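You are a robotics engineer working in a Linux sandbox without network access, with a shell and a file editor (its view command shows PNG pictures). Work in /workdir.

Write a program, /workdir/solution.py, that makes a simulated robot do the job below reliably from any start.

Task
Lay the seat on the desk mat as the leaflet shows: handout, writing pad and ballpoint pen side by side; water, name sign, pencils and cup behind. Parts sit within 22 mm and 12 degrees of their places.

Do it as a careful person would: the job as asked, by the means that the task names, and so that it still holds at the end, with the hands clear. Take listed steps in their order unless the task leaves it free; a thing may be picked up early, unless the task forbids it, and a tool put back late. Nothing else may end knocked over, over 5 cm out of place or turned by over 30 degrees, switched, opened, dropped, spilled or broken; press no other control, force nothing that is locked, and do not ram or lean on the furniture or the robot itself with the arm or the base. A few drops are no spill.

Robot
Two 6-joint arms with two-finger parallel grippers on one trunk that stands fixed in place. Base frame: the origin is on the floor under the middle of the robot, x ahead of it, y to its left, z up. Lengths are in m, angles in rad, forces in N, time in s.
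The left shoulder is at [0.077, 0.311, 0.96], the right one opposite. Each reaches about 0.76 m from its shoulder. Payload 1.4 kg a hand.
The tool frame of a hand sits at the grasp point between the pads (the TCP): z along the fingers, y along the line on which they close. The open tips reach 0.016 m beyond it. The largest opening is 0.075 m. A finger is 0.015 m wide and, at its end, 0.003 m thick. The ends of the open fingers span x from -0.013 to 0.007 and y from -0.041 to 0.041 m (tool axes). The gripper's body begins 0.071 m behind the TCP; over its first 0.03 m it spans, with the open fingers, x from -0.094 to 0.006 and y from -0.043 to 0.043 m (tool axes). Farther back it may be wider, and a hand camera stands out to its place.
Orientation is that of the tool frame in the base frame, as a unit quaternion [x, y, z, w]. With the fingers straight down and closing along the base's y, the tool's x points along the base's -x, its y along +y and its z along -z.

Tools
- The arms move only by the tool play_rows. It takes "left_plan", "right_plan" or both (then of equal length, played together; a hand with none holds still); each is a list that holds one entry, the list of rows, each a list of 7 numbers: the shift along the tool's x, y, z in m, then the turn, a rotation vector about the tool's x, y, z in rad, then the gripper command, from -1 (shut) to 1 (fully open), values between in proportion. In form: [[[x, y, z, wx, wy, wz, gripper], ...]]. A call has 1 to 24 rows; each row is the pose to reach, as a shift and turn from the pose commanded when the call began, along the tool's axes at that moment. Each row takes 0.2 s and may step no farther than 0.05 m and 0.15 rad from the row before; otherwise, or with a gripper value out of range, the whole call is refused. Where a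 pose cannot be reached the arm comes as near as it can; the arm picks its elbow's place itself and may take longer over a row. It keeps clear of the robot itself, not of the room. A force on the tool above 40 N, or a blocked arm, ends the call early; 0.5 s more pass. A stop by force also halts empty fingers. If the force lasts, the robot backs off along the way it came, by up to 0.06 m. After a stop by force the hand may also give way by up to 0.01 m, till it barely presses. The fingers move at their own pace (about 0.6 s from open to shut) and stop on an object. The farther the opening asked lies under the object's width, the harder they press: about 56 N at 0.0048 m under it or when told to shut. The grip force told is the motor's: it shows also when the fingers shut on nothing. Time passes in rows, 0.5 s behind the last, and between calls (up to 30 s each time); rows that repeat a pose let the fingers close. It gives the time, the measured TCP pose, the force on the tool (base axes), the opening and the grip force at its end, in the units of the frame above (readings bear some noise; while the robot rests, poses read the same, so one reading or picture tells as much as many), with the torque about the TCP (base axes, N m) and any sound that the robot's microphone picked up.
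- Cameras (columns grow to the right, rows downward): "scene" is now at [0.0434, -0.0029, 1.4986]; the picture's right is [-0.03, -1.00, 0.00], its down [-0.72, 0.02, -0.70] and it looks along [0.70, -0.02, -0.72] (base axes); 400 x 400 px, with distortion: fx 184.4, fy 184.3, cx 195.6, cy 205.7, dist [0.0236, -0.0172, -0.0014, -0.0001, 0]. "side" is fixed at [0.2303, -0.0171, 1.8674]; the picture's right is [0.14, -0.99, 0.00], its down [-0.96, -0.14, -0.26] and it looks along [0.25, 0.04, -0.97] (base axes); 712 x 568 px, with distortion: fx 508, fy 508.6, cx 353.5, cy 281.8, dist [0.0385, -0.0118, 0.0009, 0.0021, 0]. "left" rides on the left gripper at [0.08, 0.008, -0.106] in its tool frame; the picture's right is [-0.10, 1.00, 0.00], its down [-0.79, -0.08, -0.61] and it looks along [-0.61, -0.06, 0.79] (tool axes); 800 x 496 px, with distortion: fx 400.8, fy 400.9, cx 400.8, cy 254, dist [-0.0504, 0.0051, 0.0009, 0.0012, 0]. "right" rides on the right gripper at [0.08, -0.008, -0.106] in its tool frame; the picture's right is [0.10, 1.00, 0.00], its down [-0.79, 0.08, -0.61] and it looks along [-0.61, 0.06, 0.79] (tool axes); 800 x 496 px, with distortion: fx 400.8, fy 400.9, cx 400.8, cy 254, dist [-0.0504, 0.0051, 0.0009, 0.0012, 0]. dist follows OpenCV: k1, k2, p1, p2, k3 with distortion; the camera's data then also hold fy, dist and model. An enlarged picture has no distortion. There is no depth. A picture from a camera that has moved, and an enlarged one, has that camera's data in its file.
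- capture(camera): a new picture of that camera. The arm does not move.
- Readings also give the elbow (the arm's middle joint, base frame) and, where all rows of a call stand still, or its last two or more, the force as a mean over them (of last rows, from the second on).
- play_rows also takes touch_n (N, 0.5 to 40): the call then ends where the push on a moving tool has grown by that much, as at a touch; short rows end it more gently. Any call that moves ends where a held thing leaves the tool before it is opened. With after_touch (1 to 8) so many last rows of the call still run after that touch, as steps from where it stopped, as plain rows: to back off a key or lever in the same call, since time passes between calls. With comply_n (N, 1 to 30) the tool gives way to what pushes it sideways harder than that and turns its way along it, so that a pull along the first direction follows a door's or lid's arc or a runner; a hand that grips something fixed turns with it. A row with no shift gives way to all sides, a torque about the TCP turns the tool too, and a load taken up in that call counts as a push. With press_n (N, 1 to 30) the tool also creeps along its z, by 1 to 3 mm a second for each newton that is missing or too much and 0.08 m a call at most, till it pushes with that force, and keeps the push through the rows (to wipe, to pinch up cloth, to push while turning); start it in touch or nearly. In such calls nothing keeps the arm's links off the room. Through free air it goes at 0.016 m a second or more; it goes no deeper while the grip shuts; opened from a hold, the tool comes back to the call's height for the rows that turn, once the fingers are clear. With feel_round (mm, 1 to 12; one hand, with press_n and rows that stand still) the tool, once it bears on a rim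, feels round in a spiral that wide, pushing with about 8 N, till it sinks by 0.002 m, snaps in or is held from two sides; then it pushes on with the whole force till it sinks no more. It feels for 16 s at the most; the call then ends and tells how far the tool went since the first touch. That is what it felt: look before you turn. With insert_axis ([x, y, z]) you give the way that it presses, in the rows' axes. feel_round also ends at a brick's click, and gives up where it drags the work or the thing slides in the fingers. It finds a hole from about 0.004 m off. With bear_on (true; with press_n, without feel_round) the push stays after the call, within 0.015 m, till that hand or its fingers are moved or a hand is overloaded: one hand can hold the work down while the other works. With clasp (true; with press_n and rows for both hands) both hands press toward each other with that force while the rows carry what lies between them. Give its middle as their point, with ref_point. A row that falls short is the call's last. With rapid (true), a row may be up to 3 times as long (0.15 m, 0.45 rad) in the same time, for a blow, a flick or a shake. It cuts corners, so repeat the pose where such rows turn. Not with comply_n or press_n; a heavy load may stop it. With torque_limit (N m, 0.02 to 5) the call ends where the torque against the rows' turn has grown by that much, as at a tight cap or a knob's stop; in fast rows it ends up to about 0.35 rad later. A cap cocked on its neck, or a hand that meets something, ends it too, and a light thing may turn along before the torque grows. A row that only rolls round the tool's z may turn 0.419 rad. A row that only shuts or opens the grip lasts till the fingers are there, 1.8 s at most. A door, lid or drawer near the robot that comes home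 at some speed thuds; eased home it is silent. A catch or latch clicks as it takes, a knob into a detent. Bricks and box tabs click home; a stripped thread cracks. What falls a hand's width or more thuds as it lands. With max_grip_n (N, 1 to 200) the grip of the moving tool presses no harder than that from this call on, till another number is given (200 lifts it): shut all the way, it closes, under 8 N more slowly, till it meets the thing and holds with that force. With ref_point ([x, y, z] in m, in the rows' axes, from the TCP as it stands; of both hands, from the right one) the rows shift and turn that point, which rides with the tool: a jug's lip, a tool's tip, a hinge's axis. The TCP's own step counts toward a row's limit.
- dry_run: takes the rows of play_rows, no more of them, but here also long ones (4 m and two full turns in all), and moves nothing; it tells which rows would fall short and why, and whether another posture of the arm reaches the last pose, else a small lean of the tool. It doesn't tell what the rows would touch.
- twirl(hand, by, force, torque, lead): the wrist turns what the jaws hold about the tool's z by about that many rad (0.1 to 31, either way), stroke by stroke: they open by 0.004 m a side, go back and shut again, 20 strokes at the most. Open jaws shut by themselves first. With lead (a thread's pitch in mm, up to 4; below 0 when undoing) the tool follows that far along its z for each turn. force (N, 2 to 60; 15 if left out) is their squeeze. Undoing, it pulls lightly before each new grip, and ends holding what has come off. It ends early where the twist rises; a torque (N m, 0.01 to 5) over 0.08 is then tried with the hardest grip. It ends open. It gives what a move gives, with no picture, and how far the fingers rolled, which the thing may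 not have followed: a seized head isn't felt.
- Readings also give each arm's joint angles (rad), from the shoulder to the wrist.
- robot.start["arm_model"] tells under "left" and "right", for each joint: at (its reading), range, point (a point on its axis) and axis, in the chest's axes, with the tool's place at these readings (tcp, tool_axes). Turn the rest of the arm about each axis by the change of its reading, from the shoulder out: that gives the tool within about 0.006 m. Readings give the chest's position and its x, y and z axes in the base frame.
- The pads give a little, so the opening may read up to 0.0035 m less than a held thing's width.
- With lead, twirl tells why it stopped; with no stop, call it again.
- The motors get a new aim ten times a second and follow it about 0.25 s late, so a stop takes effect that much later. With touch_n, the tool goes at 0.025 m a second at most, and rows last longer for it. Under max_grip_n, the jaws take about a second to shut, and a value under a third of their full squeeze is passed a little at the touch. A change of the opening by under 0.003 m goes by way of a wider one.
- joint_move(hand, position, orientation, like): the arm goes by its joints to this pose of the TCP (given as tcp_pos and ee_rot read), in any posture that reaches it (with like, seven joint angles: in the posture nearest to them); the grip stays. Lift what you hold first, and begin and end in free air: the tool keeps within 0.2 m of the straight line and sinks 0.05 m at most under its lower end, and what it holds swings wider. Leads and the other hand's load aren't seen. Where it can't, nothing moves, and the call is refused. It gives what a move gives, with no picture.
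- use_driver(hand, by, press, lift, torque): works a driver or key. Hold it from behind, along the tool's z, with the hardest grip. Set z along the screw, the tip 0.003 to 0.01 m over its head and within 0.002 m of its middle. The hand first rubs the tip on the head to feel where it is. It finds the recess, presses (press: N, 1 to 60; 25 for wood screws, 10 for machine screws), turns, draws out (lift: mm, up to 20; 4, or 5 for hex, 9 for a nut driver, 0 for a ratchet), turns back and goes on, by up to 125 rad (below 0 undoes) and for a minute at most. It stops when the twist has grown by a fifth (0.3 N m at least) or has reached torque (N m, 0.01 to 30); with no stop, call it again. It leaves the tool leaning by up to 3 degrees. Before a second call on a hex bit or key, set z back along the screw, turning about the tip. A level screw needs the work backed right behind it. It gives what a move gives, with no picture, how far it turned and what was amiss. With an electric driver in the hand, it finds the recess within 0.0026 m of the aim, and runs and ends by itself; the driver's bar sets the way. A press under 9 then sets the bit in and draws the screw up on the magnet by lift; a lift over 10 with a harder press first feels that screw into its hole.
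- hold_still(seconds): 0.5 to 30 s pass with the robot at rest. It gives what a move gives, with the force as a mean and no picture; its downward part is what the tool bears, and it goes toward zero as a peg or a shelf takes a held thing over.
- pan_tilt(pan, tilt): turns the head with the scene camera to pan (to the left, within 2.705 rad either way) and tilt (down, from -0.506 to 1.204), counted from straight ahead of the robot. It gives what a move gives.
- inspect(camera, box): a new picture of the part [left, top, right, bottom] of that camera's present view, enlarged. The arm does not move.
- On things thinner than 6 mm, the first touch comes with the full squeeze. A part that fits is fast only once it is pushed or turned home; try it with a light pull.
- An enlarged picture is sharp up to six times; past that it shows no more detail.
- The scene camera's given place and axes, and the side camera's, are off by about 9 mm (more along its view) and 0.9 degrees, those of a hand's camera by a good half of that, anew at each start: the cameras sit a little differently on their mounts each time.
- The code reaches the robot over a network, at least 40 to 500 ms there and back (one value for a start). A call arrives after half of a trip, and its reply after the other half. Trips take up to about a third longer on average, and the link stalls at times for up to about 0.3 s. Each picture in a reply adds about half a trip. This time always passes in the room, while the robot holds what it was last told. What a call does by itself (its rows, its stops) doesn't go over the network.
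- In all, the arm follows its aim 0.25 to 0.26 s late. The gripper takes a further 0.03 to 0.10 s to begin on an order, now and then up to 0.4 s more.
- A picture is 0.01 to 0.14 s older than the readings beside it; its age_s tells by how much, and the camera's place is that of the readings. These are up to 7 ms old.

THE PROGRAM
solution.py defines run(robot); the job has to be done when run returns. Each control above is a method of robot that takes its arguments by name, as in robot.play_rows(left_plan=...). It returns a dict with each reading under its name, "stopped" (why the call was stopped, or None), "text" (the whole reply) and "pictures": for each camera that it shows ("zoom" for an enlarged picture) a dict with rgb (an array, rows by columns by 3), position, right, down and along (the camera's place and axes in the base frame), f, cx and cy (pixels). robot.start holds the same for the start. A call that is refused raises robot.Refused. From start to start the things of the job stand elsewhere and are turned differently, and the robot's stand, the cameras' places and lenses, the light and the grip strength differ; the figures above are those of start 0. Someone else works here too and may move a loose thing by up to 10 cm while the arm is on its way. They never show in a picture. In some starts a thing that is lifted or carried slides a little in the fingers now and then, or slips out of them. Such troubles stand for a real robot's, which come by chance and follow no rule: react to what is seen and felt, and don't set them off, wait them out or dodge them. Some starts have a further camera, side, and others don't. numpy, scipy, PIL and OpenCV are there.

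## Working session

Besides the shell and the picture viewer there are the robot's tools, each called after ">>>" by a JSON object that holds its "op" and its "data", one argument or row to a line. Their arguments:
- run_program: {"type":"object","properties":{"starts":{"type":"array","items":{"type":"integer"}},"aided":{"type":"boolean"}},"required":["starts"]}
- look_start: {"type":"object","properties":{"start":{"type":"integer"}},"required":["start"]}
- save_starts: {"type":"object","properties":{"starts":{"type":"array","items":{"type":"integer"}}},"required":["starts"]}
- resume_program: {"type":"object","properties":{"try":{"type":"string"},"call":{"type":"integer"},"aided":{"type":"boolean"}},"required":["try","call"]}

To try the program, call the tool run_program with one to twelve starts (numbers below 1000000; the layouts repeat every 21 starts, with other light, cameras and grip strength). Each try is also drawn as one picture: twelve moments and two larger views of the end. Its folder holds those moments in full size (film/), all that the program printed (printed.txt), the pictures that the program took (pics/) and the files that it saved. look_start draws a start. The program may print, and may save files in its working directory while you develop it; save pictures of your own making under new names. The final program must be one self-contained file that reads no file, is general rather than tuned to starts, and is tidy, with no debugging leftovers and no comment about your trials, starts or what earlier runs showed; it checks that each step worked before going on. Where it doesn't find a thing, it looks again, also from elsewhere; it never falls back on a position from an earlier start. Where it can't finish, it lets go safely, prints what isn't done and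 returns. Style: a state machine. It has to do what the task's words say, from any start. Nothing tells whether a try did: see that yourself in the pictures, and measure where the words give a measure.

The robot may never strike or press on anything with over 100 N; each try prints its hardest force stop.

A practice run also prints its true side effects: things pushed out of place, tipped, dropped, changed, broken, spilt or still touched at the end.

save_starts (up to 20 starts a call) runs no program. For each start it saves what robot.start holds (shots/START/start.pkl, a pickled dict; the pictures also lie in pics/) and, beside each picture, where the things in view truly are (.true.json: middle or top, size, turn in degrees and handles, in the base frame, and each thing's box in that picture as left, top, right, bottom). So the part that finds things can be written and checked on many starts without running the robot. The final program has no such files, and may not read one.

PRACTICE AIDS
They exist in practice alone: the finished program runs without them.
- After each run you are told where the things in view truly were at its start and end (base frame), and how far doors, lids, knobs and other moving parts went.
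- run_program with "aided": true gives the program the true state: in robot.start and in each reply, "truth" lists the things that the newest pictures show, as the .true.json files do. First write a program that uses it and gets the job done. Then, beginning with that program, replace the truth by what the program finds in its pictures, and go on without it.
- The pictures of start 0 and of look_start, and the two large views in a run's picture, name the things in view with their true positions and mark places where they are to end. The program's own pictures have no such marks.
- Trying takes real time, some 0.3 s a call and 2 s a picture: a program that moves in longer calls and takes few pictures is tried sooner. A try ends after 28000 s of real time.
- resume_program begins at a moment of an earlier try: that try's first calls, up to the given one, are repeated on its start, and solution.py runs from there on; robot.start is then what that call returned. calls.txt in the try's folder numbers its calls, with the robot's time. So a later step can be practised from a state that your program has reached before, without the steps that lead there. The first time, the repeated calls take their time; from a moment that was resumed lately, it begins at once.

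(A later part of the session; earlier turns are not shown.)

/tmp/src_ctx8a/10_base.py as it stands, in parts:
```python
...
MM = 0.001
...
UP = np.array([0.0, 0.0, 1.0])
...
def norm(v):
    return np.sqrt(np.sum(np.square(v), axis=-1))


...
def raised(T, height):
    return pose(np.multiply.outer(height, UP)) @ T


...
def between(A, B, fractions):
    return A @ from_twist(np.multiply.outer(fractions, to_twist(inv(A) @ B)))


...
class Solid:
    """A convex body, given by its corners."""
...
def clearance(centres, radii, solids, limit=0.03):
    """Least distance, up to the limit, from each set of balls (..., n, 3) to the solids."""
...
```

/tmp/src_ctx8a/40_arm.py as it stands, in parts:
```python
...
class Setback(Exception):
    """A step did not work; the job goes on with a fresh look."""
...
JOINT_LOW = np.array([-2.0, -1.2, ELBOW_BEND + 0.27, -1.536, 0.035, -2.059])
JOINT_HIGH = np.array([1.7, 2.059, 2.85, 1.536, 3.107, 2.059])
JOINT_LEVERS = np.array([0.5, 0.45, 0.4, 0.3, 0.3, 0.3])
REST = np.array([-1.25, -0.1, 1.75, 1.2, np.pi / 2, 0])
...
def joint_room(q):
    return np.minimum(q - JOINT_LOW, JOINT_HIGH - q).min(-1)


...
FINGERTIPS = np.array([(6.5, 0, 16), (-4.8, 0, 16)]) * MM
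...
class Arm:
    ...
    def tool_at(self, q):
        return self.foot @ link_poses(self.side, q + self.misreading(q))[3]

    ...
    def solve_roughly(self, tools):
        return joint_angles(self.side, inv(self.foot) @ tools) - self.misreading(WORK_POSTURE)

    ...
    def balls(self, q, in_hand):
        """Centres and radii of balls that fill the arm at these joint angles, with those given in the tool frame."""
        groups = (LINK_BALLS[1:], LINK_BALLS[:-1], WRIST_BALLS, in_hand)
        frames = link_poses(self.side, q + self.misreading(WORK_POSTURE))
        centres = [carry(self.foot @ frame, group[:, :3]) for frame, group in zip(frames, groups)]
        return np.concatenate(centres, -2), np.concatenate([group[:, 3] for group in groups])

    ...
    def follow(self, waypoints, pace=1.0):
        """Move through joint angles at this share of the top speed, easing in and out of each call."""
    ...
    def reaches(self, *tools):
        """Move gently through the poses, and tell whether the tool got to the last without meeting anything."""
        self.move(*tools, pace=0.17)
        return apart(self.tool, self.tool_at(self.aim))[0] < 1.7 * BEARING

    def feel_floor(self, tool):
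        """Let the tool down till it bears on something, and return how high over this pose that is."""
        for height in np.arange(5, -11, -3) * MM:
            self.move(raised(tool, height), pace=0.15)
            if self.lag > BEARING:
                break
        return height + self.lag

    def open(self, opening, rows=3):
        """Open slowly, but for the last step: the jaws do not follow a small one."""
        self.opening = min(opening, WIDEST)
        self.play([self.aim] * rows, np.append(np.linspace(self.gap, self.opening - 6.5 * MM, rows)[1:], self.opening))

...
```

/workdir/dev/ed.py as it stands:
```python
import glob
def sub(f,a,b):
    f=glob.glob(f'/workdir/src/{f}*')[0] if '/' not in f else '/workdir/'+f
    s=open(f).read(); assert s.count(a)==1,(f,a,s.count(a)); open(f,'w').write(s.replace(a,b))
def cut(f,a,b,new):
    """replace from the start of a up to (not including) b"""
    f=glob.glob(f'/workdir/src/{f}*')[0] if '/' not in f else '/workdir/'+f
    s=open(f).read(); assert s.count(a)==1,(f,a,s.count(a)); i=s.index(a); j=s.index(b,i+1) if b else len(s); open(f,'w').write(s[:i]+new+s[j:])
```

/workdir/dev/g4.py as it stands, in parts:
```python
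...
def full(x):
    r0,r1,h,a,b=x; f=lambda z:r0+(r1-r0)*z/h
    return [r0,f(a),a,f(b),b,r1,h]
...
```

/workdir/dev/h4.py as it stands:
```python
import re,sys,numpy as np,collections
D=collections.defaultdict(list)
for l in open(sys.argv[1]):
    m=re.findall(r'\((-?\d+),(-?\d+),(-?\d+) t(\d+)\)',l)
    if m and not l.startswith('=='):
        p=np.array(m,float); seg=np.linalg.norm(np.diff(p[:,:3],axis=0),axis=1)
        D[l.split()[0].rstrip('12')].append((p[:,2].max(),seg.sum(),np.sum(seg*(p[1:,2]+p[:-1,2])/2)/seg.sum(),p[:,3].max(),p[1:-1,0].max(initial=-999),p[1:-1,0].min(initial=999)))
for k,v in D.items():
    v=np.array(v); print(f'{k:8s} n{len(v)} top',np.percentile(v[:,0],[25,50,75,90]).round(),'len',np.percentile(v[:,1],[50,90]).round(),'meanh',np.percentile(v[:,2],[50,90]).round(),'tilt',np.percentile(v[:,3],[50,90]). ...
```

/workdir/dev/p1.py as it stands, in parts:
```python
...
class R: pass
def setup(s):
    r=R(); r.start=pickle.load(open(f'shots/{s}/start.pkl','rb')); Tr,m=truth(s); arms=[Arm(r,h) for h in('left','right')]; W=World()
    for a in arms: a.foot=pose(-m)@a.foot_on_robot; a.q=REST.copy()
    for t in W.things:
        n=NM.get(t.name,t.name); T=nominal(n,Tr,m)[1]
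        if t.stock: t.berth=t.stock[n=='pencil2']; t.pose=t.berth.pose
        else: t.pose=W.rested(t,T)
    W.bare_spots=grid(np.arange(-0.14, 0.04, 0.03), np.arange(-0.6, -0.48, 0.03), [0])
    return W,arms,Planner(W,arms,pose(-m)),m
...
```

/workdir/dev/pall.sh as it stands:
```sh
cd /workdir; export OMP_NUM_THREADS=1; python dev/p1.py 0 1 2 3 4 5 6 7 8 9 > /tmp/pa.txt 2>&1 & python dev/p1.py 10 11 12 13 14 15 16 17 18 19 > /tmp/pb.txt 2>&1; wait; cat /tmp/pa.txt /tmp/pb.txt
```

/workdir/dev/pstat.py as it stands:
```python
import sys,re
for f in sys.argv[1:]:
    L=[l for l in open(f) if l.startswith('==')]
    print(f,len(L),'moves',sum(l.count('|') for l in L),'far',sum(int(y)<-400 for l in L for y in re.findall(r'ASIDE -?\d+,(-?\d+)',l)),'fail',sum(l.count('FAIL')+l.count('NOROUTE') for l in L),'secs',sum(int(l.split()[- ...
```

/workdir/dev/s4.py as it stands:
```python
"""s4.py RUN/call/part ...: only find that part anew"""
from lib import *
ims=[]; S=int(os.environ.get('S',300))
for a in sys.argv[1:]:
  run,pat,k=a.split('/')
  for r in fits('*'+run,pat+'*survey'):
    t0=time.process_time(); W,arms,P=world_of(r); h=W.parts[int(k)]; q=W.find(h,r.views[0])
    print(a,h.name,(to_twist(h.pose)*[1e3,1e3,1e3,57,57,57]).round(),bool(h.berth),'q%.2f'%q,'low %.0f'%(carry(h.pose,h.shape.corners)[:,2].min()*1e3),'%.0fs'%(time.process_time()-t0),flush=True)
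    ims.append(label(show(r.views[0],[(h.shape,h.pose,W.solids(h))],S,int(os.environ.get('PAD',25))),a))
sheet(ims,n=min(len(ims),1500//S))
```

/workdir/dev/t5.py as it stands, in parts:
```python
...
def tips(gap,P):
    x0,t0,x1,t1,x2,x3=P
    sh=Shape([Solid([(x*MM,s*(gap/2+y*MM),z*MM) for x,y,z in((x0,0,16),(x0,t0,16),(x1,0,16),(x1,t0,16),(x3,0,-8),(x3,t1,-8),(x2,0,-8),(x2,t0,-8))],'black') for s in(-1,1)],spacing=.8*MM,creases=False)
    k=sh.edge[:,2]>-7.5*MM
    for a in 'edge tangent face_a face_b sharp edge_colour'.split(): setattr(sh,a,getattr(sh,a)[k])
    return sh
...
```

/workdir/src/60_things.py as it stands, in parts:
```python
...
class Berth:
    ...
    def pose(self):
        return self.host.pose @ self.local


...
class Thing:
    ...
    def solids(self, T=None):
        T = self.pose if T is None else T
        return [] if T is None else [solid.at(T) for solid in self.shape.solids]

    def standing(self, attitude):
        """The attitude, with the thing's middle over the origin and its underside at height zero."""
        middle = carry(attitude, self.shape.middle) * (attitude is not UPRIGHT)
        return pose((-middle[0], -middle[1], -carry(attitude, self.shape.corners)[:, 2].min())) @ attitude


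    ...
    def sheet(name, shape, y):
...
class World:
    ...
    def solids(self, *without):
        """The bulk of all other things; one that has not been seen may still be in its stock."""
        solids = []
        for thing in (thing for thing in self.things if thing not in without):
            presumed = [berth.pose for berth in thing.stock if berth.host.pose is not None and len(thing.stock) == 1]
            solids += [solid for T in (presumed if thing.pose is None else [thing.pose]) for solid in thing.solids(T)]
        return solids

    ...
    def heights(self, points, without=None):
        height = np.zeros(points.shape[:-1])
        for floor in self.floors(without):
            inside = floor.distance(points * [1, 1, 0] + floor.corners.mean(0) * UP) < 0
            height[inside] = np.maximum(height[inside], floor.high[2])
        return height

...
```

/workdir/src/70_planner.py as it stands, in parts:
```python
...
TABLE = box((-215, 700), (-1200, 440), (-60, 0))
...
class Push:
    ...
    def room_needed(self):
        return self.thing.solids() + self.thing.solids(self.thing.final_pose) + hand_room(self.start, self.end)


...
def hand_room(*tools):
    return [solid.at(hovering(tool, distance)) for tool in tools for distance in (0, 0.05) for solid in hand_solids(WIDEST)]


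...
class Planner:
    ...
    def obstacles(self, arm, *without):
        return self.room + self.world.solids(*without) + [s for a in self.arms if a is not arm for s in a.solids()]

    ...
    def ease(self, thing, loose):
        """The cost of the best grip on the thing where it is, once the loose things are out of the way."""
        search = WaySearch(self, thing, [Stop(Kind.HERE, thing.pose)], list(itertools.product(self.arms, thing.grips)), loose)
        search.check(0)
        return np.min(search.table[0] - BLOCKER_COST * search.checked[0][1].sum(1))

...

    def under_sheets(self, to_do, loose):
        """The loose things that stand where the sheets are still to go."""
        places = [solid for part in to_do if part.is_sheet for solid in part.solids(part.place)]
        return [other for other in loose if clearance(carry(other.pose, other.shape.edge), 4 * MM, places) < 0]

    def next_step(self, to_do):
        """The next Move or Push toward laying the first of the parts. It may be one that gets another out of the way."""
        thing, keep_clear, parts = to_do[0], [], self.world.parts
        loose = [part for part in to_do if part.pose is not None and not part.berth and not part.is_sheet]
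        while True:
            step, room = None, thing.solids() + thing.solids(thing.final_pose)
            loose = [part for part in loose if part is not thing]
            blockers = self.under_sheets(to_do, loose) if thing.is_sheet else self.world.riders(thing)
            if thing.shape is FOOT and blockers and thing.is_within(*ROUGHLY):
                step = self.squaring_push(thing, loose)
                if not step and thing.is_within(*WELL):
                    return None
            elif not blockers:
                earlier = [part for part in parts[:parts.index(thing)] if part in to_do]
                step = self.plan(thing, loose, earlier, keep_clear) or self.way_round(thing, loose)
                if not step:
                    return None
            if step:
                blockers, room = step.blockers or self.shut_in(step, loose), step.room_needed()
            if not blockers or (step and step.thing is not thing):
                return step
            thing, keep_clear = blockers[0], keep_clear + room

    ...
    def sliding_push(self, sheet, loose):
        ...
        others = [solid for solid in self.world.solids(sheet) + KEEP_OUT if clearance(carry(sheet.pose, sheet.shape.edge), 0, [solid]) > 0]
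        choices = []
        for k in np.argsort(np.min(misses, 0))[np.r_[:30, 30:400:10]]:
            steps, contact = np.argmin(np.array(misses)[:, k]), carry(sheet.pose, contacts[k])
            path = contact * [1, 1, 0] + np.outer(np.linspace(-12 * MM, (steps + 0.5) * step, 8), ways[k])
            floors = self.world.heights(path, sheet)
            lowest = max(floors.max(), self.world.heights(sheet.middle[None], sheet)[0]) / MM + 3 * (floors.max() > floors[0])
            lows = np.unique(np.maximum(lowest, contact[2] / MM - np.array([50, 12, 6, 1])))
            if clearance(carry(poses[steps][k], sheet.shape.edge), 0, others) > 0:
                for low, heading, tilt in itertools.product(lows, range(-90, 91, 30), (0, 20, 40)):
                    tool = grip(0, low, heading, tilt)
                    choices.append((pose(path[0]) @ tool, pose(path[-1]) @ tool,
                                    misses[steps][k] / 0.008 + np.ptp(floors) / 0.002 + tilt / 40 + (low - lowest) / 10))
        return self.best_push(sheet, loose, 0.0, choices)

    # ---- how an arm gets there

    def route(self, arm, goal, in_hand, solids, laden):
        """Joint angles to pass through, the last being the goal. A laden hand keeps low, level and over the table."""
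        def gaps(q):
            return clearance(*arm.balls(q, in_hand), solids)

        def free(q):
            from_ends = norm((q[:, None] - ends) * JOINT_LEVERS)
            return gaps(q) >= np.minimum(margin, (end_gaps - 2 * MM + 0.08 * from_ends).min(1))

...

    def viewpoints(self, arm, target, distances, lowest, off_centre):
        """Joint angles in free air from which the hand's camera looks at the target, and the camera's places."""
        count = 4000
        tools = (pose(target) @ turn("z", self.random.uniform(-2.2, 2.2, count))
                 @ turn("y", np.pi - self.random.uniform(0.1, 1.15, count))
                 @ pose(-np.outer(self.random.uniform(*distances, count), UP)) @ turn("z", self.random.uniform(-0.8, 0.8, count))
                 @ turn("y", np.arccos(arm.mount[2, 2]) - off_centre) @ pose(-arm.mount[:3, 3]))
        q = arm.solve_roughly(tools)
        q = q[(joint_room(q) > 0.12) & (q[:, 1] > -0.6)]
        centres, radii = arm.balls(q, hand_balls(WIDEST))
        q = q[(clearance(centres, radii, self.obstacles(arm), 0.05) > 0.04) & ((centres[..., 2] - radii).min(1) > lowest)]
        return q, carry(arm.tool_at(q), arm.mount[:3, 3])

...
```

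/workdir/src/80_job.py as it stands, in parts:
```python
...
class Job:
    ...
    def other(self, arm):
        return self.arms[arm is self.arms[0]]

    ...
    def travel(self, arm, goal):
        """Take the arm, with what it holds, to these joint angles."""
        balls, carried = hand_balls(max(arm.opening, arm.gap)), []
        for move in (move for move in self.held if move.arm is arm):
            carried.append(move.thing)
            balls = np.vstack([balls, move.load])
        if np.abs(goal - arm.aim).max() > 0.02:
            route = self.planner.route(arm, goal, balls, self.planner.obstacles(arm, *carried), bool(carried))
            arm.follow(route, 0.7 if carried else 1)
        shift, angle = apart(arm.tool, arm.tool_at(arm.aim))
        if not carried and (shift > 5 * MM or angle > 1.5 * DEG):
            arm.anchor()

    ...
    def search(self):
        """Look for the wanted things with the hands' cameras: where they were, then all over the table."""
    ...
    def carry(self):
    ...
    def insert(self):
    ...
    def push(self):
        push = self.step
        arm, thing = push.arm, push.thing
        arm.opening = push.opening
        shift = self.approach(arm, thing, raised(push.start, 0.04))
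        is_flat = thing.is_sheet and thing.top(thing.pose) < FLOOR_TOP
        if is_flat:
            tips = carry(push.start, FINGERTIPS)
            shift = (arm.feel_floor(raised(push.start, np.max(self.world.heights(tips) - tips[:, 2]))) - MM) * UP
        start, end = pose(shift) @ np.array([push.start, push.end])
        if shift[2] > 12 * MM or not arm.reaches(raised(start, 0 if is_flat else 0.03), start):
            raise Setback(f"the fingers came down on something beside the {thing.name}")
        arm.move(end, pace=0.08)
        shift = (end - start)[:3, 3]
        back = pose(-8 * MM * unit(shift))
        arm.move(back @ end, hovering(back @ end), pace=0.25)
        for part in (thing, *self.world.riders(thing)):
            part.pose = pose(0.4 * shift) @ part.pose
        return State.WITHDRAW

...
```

View /workdir/pics/a.png

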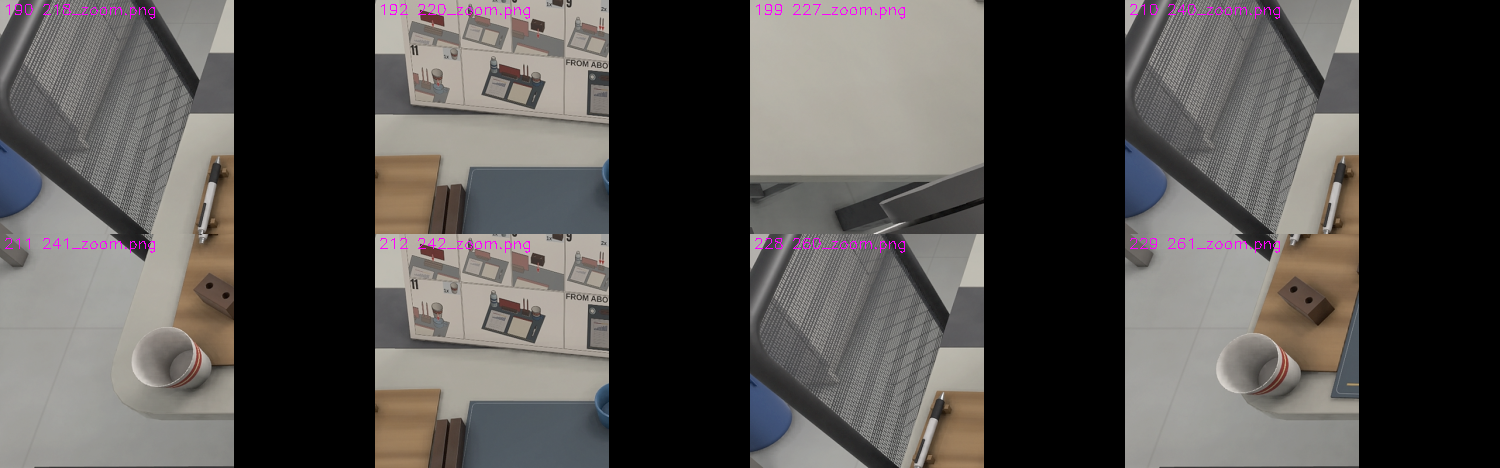

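```bash
cd /workdir && python - <<'E'
import sys; sys.path.insert(0,'dev')
from ed import *
cut('80','''        is_flat = thing.is_sheet and''','''            raise Setback(f"the fingers came down''','''        tips = carry(push.start, FINGERTIPS)
        height = np.min(tips[:, 2] - self.world.heights(tips))
        must_feel = thing.is_sheet and height < 12 * MM
        if must_feel:
            shift = (arm.feel_floor(raised(push.start, -height)) - MM) * UP
        start, end = pose(shift) @ np.array([push.start, push.end])
        if shift[2] > 12 * MM or not arm.reaches(raised(start, 0 if must_feel else 0.03), start):
''')
sub('70','''            if clearance(carry(poses[steps][k], sheet.shape.edge), 0, others) > 0:''','''            if path[0, 0] > TABLE.low[0] + 0.02 and clearance(carry(poses[steps][k], sheet.shape.edge), 0, others) > 0:''')
cut('70','''    def under_sheets(''','''    def next_step(''','''    def under_sheets(self, sheet, to_do, loose):
        """The loose things that stand where sheets are still to go, or by a fallen one's way and not beneath it."""
        places = [solid for part in to_do if part.is_sheet for solid in part.solids(part.place)]
        under = [other for other in loose if other.gap_to(places) < 4 * MM]
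        if sheet.berth:
            return under
        return [other for other in loose
                if (other in under or other.gap_to(sheet.way_home()) < 15 * MM) and np.isfinite(self.ease(other, loose))]

''')
sub('70','step, room = None, thing.solids() + thing.solids(thing.final_pose)','step, room = None, thing.way_home()')
sub('70','self.under_sheets(to_do, loose)','self.under_sheets(thing, to_do, loose)')
sub('70','return self.thing.solids() + self.thing.solids(self.thing.final_pose) + hand_room(self.start, self.end)','return self.thing.way_home() + hand_room(self.start, self.end)')
sub('60','''    def standing(self, attitude):''','''    def gap_to(self, solids):
        return clearance(carry(self.pose, self.shape.edge), 0, solids)

    def way_home(self):
        """The room that it takes now and in the end; a fallen sheet also slides over all between."""
        ends = self.solids() + self.solids(self.final_pose)
        return [Solid(np.vstack([solid.corners for solid in ends]))] if self.is_sheet and not self.berth else ends

    def standing(self, attitude):''')
cut('70','''    def route(self, arm, goal''','''    def viewpoints(''','')
sub('70','    # ---- how an arm gets there\n','    # ---- where to look from\n')
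open('src/75_route.py','w').write('''class RouteSearch:
    """A clear way for an arm to some joint angles. A laden hand keeps low, level and over the table."""

    def __init__(self, arm, goal, in_hand, solids, laden, random):
        self.arm, self.in_hand, self.solids, self.laden, self.random = arm, in_hand, solids, laden, random
        self.ends = np.array([arm.q, goal])
        self.end_gaps, self.end_tools = self.gaps(self.ends), arm.tool_at(self.ends)

    def gaps(self, q):
        return clearance(*self.arm.balls(q, self.in_hand), self.solids)

    def is_free(self, q, margin):
        """Near the ends of the way, the arm need not be much clearer of things than it is there."""
        from_ends = norm((q[:, None] - self.ends) * JOINT_LEVERS)
        return self.gaps(q) >= np.minimum(margin, (self.end_gaps - 2 * MM + 0.08 * from_ends).min(1))

    def shifted(self, tools, heights):
        return self.arm.solve_roughly(raised(tools, np.c_[heights]))

    def scattered(self, count):
        """Postures over the ends, and at random between them."""
        shares = np.clip(self.random.uniform(-0.3, 1.3, count), 0, 1)
        noise = self.random.normal([0, -0.4, 0.1, 0, 0, 0], 0.3, (count, 6)) * self.random.uniform(0.2, 1.6, (count, 1))
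        places = between(*self.end_tools, shares)[:, :3, 3] + noise[:, [0, 3, 1]] * [0.25, 0.15, -0.1]
        turns = between(*self.end_tools, shares ** self.random.random(count))[:, :3, :3]
        ladders = self.shifted(pose(places, turns), np.arange(0, 0.3, 0.06))
        lowest = ladders[np.argmax(self.gaps(ladders) > 0.028, 0), np.arange(count)]
        nodes = np.vstack([*self.shifted(self.end_tools, [0.03, 0.07, 0.12, 0.18]), REST, lowest,
                           np.c_[1 - shares, shares] @ self.ends + noise])
        return np.clip(nodes, JOINT_LOW + 0.05, JOINT_HIGH - 0.05)

    def cheapest(self, nodes, margin):
        """The cost and the postures of a good way through the nodes. Only the stretches that are wanted are checked."""
        is_over_table = self.arm.tool_at(nodes)[:, 0, 3] > TABLE.low[0] + 0.06
        nodes = np.vstack([self.ends, nodes[self.is_free(nodes, margin) & (is_over_table | (not self.laden))]])
        tools = self.arm.tool_at(nodes)
        care = 0.2 + 6 * tools[:, 2, 3] + 3 * norm(tools[:, 2, :3] - tools[1, 2, :3]) ** 2 if self.laden else np.full(len(nodes), 0.5)
        lengths = norm((nodes[:, None] - nodes) * JOINT_LEVERS) + 0.03
        costs = lengths * (care[:, None] + care)
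        doubts, checked = np.zeros(costs.shape), np.zeros(costs.shape, bool)
        for _ in range(400):
            before, way = dijkstra(costs + doubts, indices=0, return_predecessors=True)[1], [1]
            if before[1] < 0:
                break
            while way[0]:
                way.insert(0, before[way[0]])
            for a, b in zip(way, way[1:]):
                checked[a, b] = checked[a, b] or self.is_free(np.linspace(nodes[a], nodes[b], int(lengths[a, b] / 0.008)), margin).all()
                if not checked[a, b]:
                    doubts[a, b] = doubts[b, a] = np.inf
                    doubts[[a, b]] += 0.03
                    break
            else:
                return costs[way[:-1], way[1:]].sum(), nodes[way]
        return np.inf, None

    def lowered(self, cost, way, margin):
        """The way with its corners cut, and as low as it pays."""
        for _ in range(3):
            along = np.vstack([np.linspace(a, b, 5, endpoint=False) for a, b in zip(way, way[1:])])
            nodes = np.vstack([along, *self.shifted(self.arm.tool_at(along), [-0.015, -0.035, -0.07])])
            found = self.cheapest(nodes[joint_room(nodes) > 0.03], margin)
            if found[0] < cost:
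                cost, way = found
        return way

    def best(self):
        """Joint angles to pass through, the last being the goal."""
        for margin, count in ((0.022, 60), (0.016, 80), (0.012, 120), (0.008, 160)):
            cost, way = self.cheapest(self.scattered(count), margin)
            if way is not None:
                return (self.lowered(cost, way, max(margin, 0.016)) if self.laden else way)[1:]
        raise Setback(f"no clear way for the {self.arm.name} arm")
''')
sub('80','''            route = self.planner.route(arm, goal, balls, self.planner.obstacles(arm, *carried), bool(carried))
            arm.follow(route, 0.7 if carried else 1)''','''            search = RouteSearch(arm, goal, balls, self.planner.obstacles(arm, *carried), bool(carried), self.planner.random)
            arm.follow(search.best(), 0.7 if carried else 1)''')
E
sed -i 's/^def setup(s):/Planner.route=lambda P,*a: RouteSearch(*a,P.random).best()\ndef setup(s):/' dev/p1.py; head -3 dev/t8.py; ps aux | grep -c "rp.py"; (R=1 nohup sh dev/pall.sh > /tmp/pall9.txt 2>&1 &); sleep 240; ls /tmp/fits | tail -9;  PAD=60 timeout 300 python dev/s4.py 218/0238/0 225/0274/0 225/0309/0 225/0332/0 228/0266/0
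```

```text
from t2 import *
NM={'serving board':'board','paper sorter':'sorter','sign foot':'foot','name plate':'plate','pencil block':'block','first pencil':'pencil','second pencil':'pencil2','cup holder':'holder'}
def report(W,v,s):
4
021_start158
021_start159
021_start160
021_start161
021_start162
021_start163
021_start164
025_start210
025_start211Traceback (most recent call last):
  File "/workdir/dev/s4.py", line 10, in <module>
    sheet(ims,n=min(len(ims),1500//S))
    ~~~~~^^^^^^^^^^^^^^^^^^^^^^^^^^^^^
  File "/workdir/dev/lib.py", line 16, in sheet
    ims=list(ims)+[ims[0]*0]*(-len(ims)%n); cv2.imwrite('/workdir/'+f,np.vstack([np.hstack(ims[i:i+n]) for i in range(0,len(ims),n)]))
                   ~~~^^^
IndexError: list index out of range
```

```bash
cd /workdir && ps aux | grep -E "python|rpa|pall" | grep -v grep | head; wc -l /tmp/pall9.txt /tmp/pall8.txt; python dev/pstat.py /tmp/pall9.txt | tail -20; python dev/h4.py /tmp/pall9.txt | tail -14; grep -c NOROUTE /tmp/pall9.txt; grep -c Traceback /tmp/pall9.txt
```

```text
agent    11993  0.0  0.1   5260  4208 ?        S    00:39   0:00 sh dev/rpa.sh 025
agent    12001  0.0  0.0   3528  2412 ?        S    00:39   0:00 xargs -P2 -n1 python dev/rp.py
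agent    12073  0.0  0.1   5260  4252 ?        S    00:40   0:00 sh dev/pall.sh
    0 /tmp/pall9.txt
  312 /tmp/pall8.txt
  312 total
/tmp/pall9.txt 0 moves 0 far 0 fail 0 secs 0
0
0
```

```bash
cd /workdir && wc -l src/*.py && cat src/75_route.py && ls runs 2>/dev/null | tail -3; ls
```

```text
   158 src/10_base.py
   103 src/20_shapes.py
   354 src/30_vision.py
   218 src/40_arm.py
   129 src/50_eyes.py
   311 src/60_things.py
   554 src/70_planner.py
    73 src/75_route.py
   414 src/80_job.py
  2314 total
class RouteSearch:
    """A clear way for an arm to some joint angles. A laden hand keeps low, level and over the table."""

    def __init__(self, arm, goal, in_hand, solids, laden, random):
        self.arm, self.in_hand, self.solids, self.laden, self.random = arm, in_hand, solids, laden, random
        self.ends = np.array([arm.q, goal])
        self.end_gaps, self.end_tools = self.gaps(self.ends), arm.tool_at(self.ends)

    def gaps(self, q):
        return clearance(*self.arm.balls(q, self.in_hand), self.solids)

    def is_free(self, q, margin):
        """Near the ends of the way, the arm need not be much clearer of things than it is there."""
        from_ends = norm((q[:, None] - self.ends) * JOINT_LEVERS)
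        return self.gaps(q) >= np.minimum(margin, (self.end_gaps - 2 * MM + 0.08 * from_ends).min(1))

    def shifted(self, tools, heights):
        return self.arm.solve_roughly(raised(tools, np.c_[heights]))

    def scattered(self, count):
        """Postures over the ends, and at random between them."""
        shares = np.clip(self.random.uniform(-0.3, 1.3, count), 0, 1)
        noise = self.random.normal([0, -0.4, 0.1, 0, 0, 0], 0.3, (count, 6)) * self.random.uniform(0.2, 1.6, (count, 1))
        places = between(*self.end_tools, shares)[:, :3, 3] + noise[:, [0, 3, 1]] * [0.25, 0.15, -0.1]
        turns = between(*self.end_tools, shares ** self.random.random(count))[:, :3, :3]
        ladders = self.shifted(pose(places, turns), np.arange(0, 0.3, 0.06))
        lowest = ladders[np.argmax(self.gaps(ladders) > 0.028, 0), np.arange(count)]
        nodes = np.vstack([*self.shifted(self.end_tools, [0.03, 0.07, 0.12, 0.18]), REST, lowest,
                           np.c_[1 - shares, shares] @ self.ends + noise])
        return np.clip(nodes, JOINT_LOW + 0.05, JOINT_HIGH - 0.05)

    def cheapest(self, nodes, margin):
        """The cost and the postures of a good way through the nodes. Only the stretches that are wanted are checked."""
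        is_over_table = self.arm.tool_at(nodes)[:, 0, 3] > TABLE.low[0] + 0.06
        nodes = np.vstack([self.ends, nodes[self.is_free(nodes, margin) & (is_over_table | (not self.laden))]])
        tools = self.arm.tool_at(nodes)
        care = 0.2 + 6 * tools[:, 2, 3] + 3 * norm(tools[:, 2, :3] - tools[1, 2, :3]) ** 2 if self.laden else np.full(len(nodes), 0.5)
        lengths = norm((nodes[:, None] - nodes) * JOINT_LEVERS) + 0.03
        costs = lengths * (care[:, None] + care)
        doubts, checked = np.zeros(costs.shape), np.zeros(costs.shape, bool)
        for _ in range(400):
            before, way = dijkstra(costs + doubts, indices=0, return_predecessors=True)[1], [1]
            if before[1] < 0:
                break
            while way[0]:
                way.insert(0, before[way[0]])
            for a, b in zip(way, way[1:]):
                checked[a, b] = checked[a, b] or self.is_free(np.linspace(nodes[a], nodes[b], int(lengths[a, b] / 0.008)), margin).all()
                if not checked[a, b]:
                    doubts[a, b] = doubts[b, a] = np.inf
                    doubts[[a, b]] += 0.03
                    break
            else:
                return costs[way[:-1], way[1:]].sum(), nodes[way]
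        return np.inf, None

    def lowered(self, cost, way, margin):
        """The way with its corners cut, and as low as it pays."""
        for _ in range(3):
            along = np.vstack([np.linspace(a, b, 5, endpoint=False) for a, b in zip(way, way[1:])])
            nodes = np.vstack([along, *self.shifted(self.arm.tool_at(along), [-0.015, -0.035, -0.07])])
            found = self.cheapest(nodes[joint_room(nodes) > 0.03], margin)
            if found[0] < cost:
                cost, way = found
        return way

    def best(self):
        """Joint angles to pass through, the last being the goal."""
        for margin, count in ((0.022, 60), (0.016, 80), (0.012, 120), (0.008, 160)):
            cost, way = self.cheapest(self.scattered(count), margin)
            if way is not None:
                return (self.lowered(cost, way, max(margin, 0.016)) if self.laden else way)[1:]
        raise Setback(f"no clear way for the {self.arm.name} arm")
025_start225
025_start228
025_start229
dev
pics
runs
shots
solution.py
src
start0
survey.py
```

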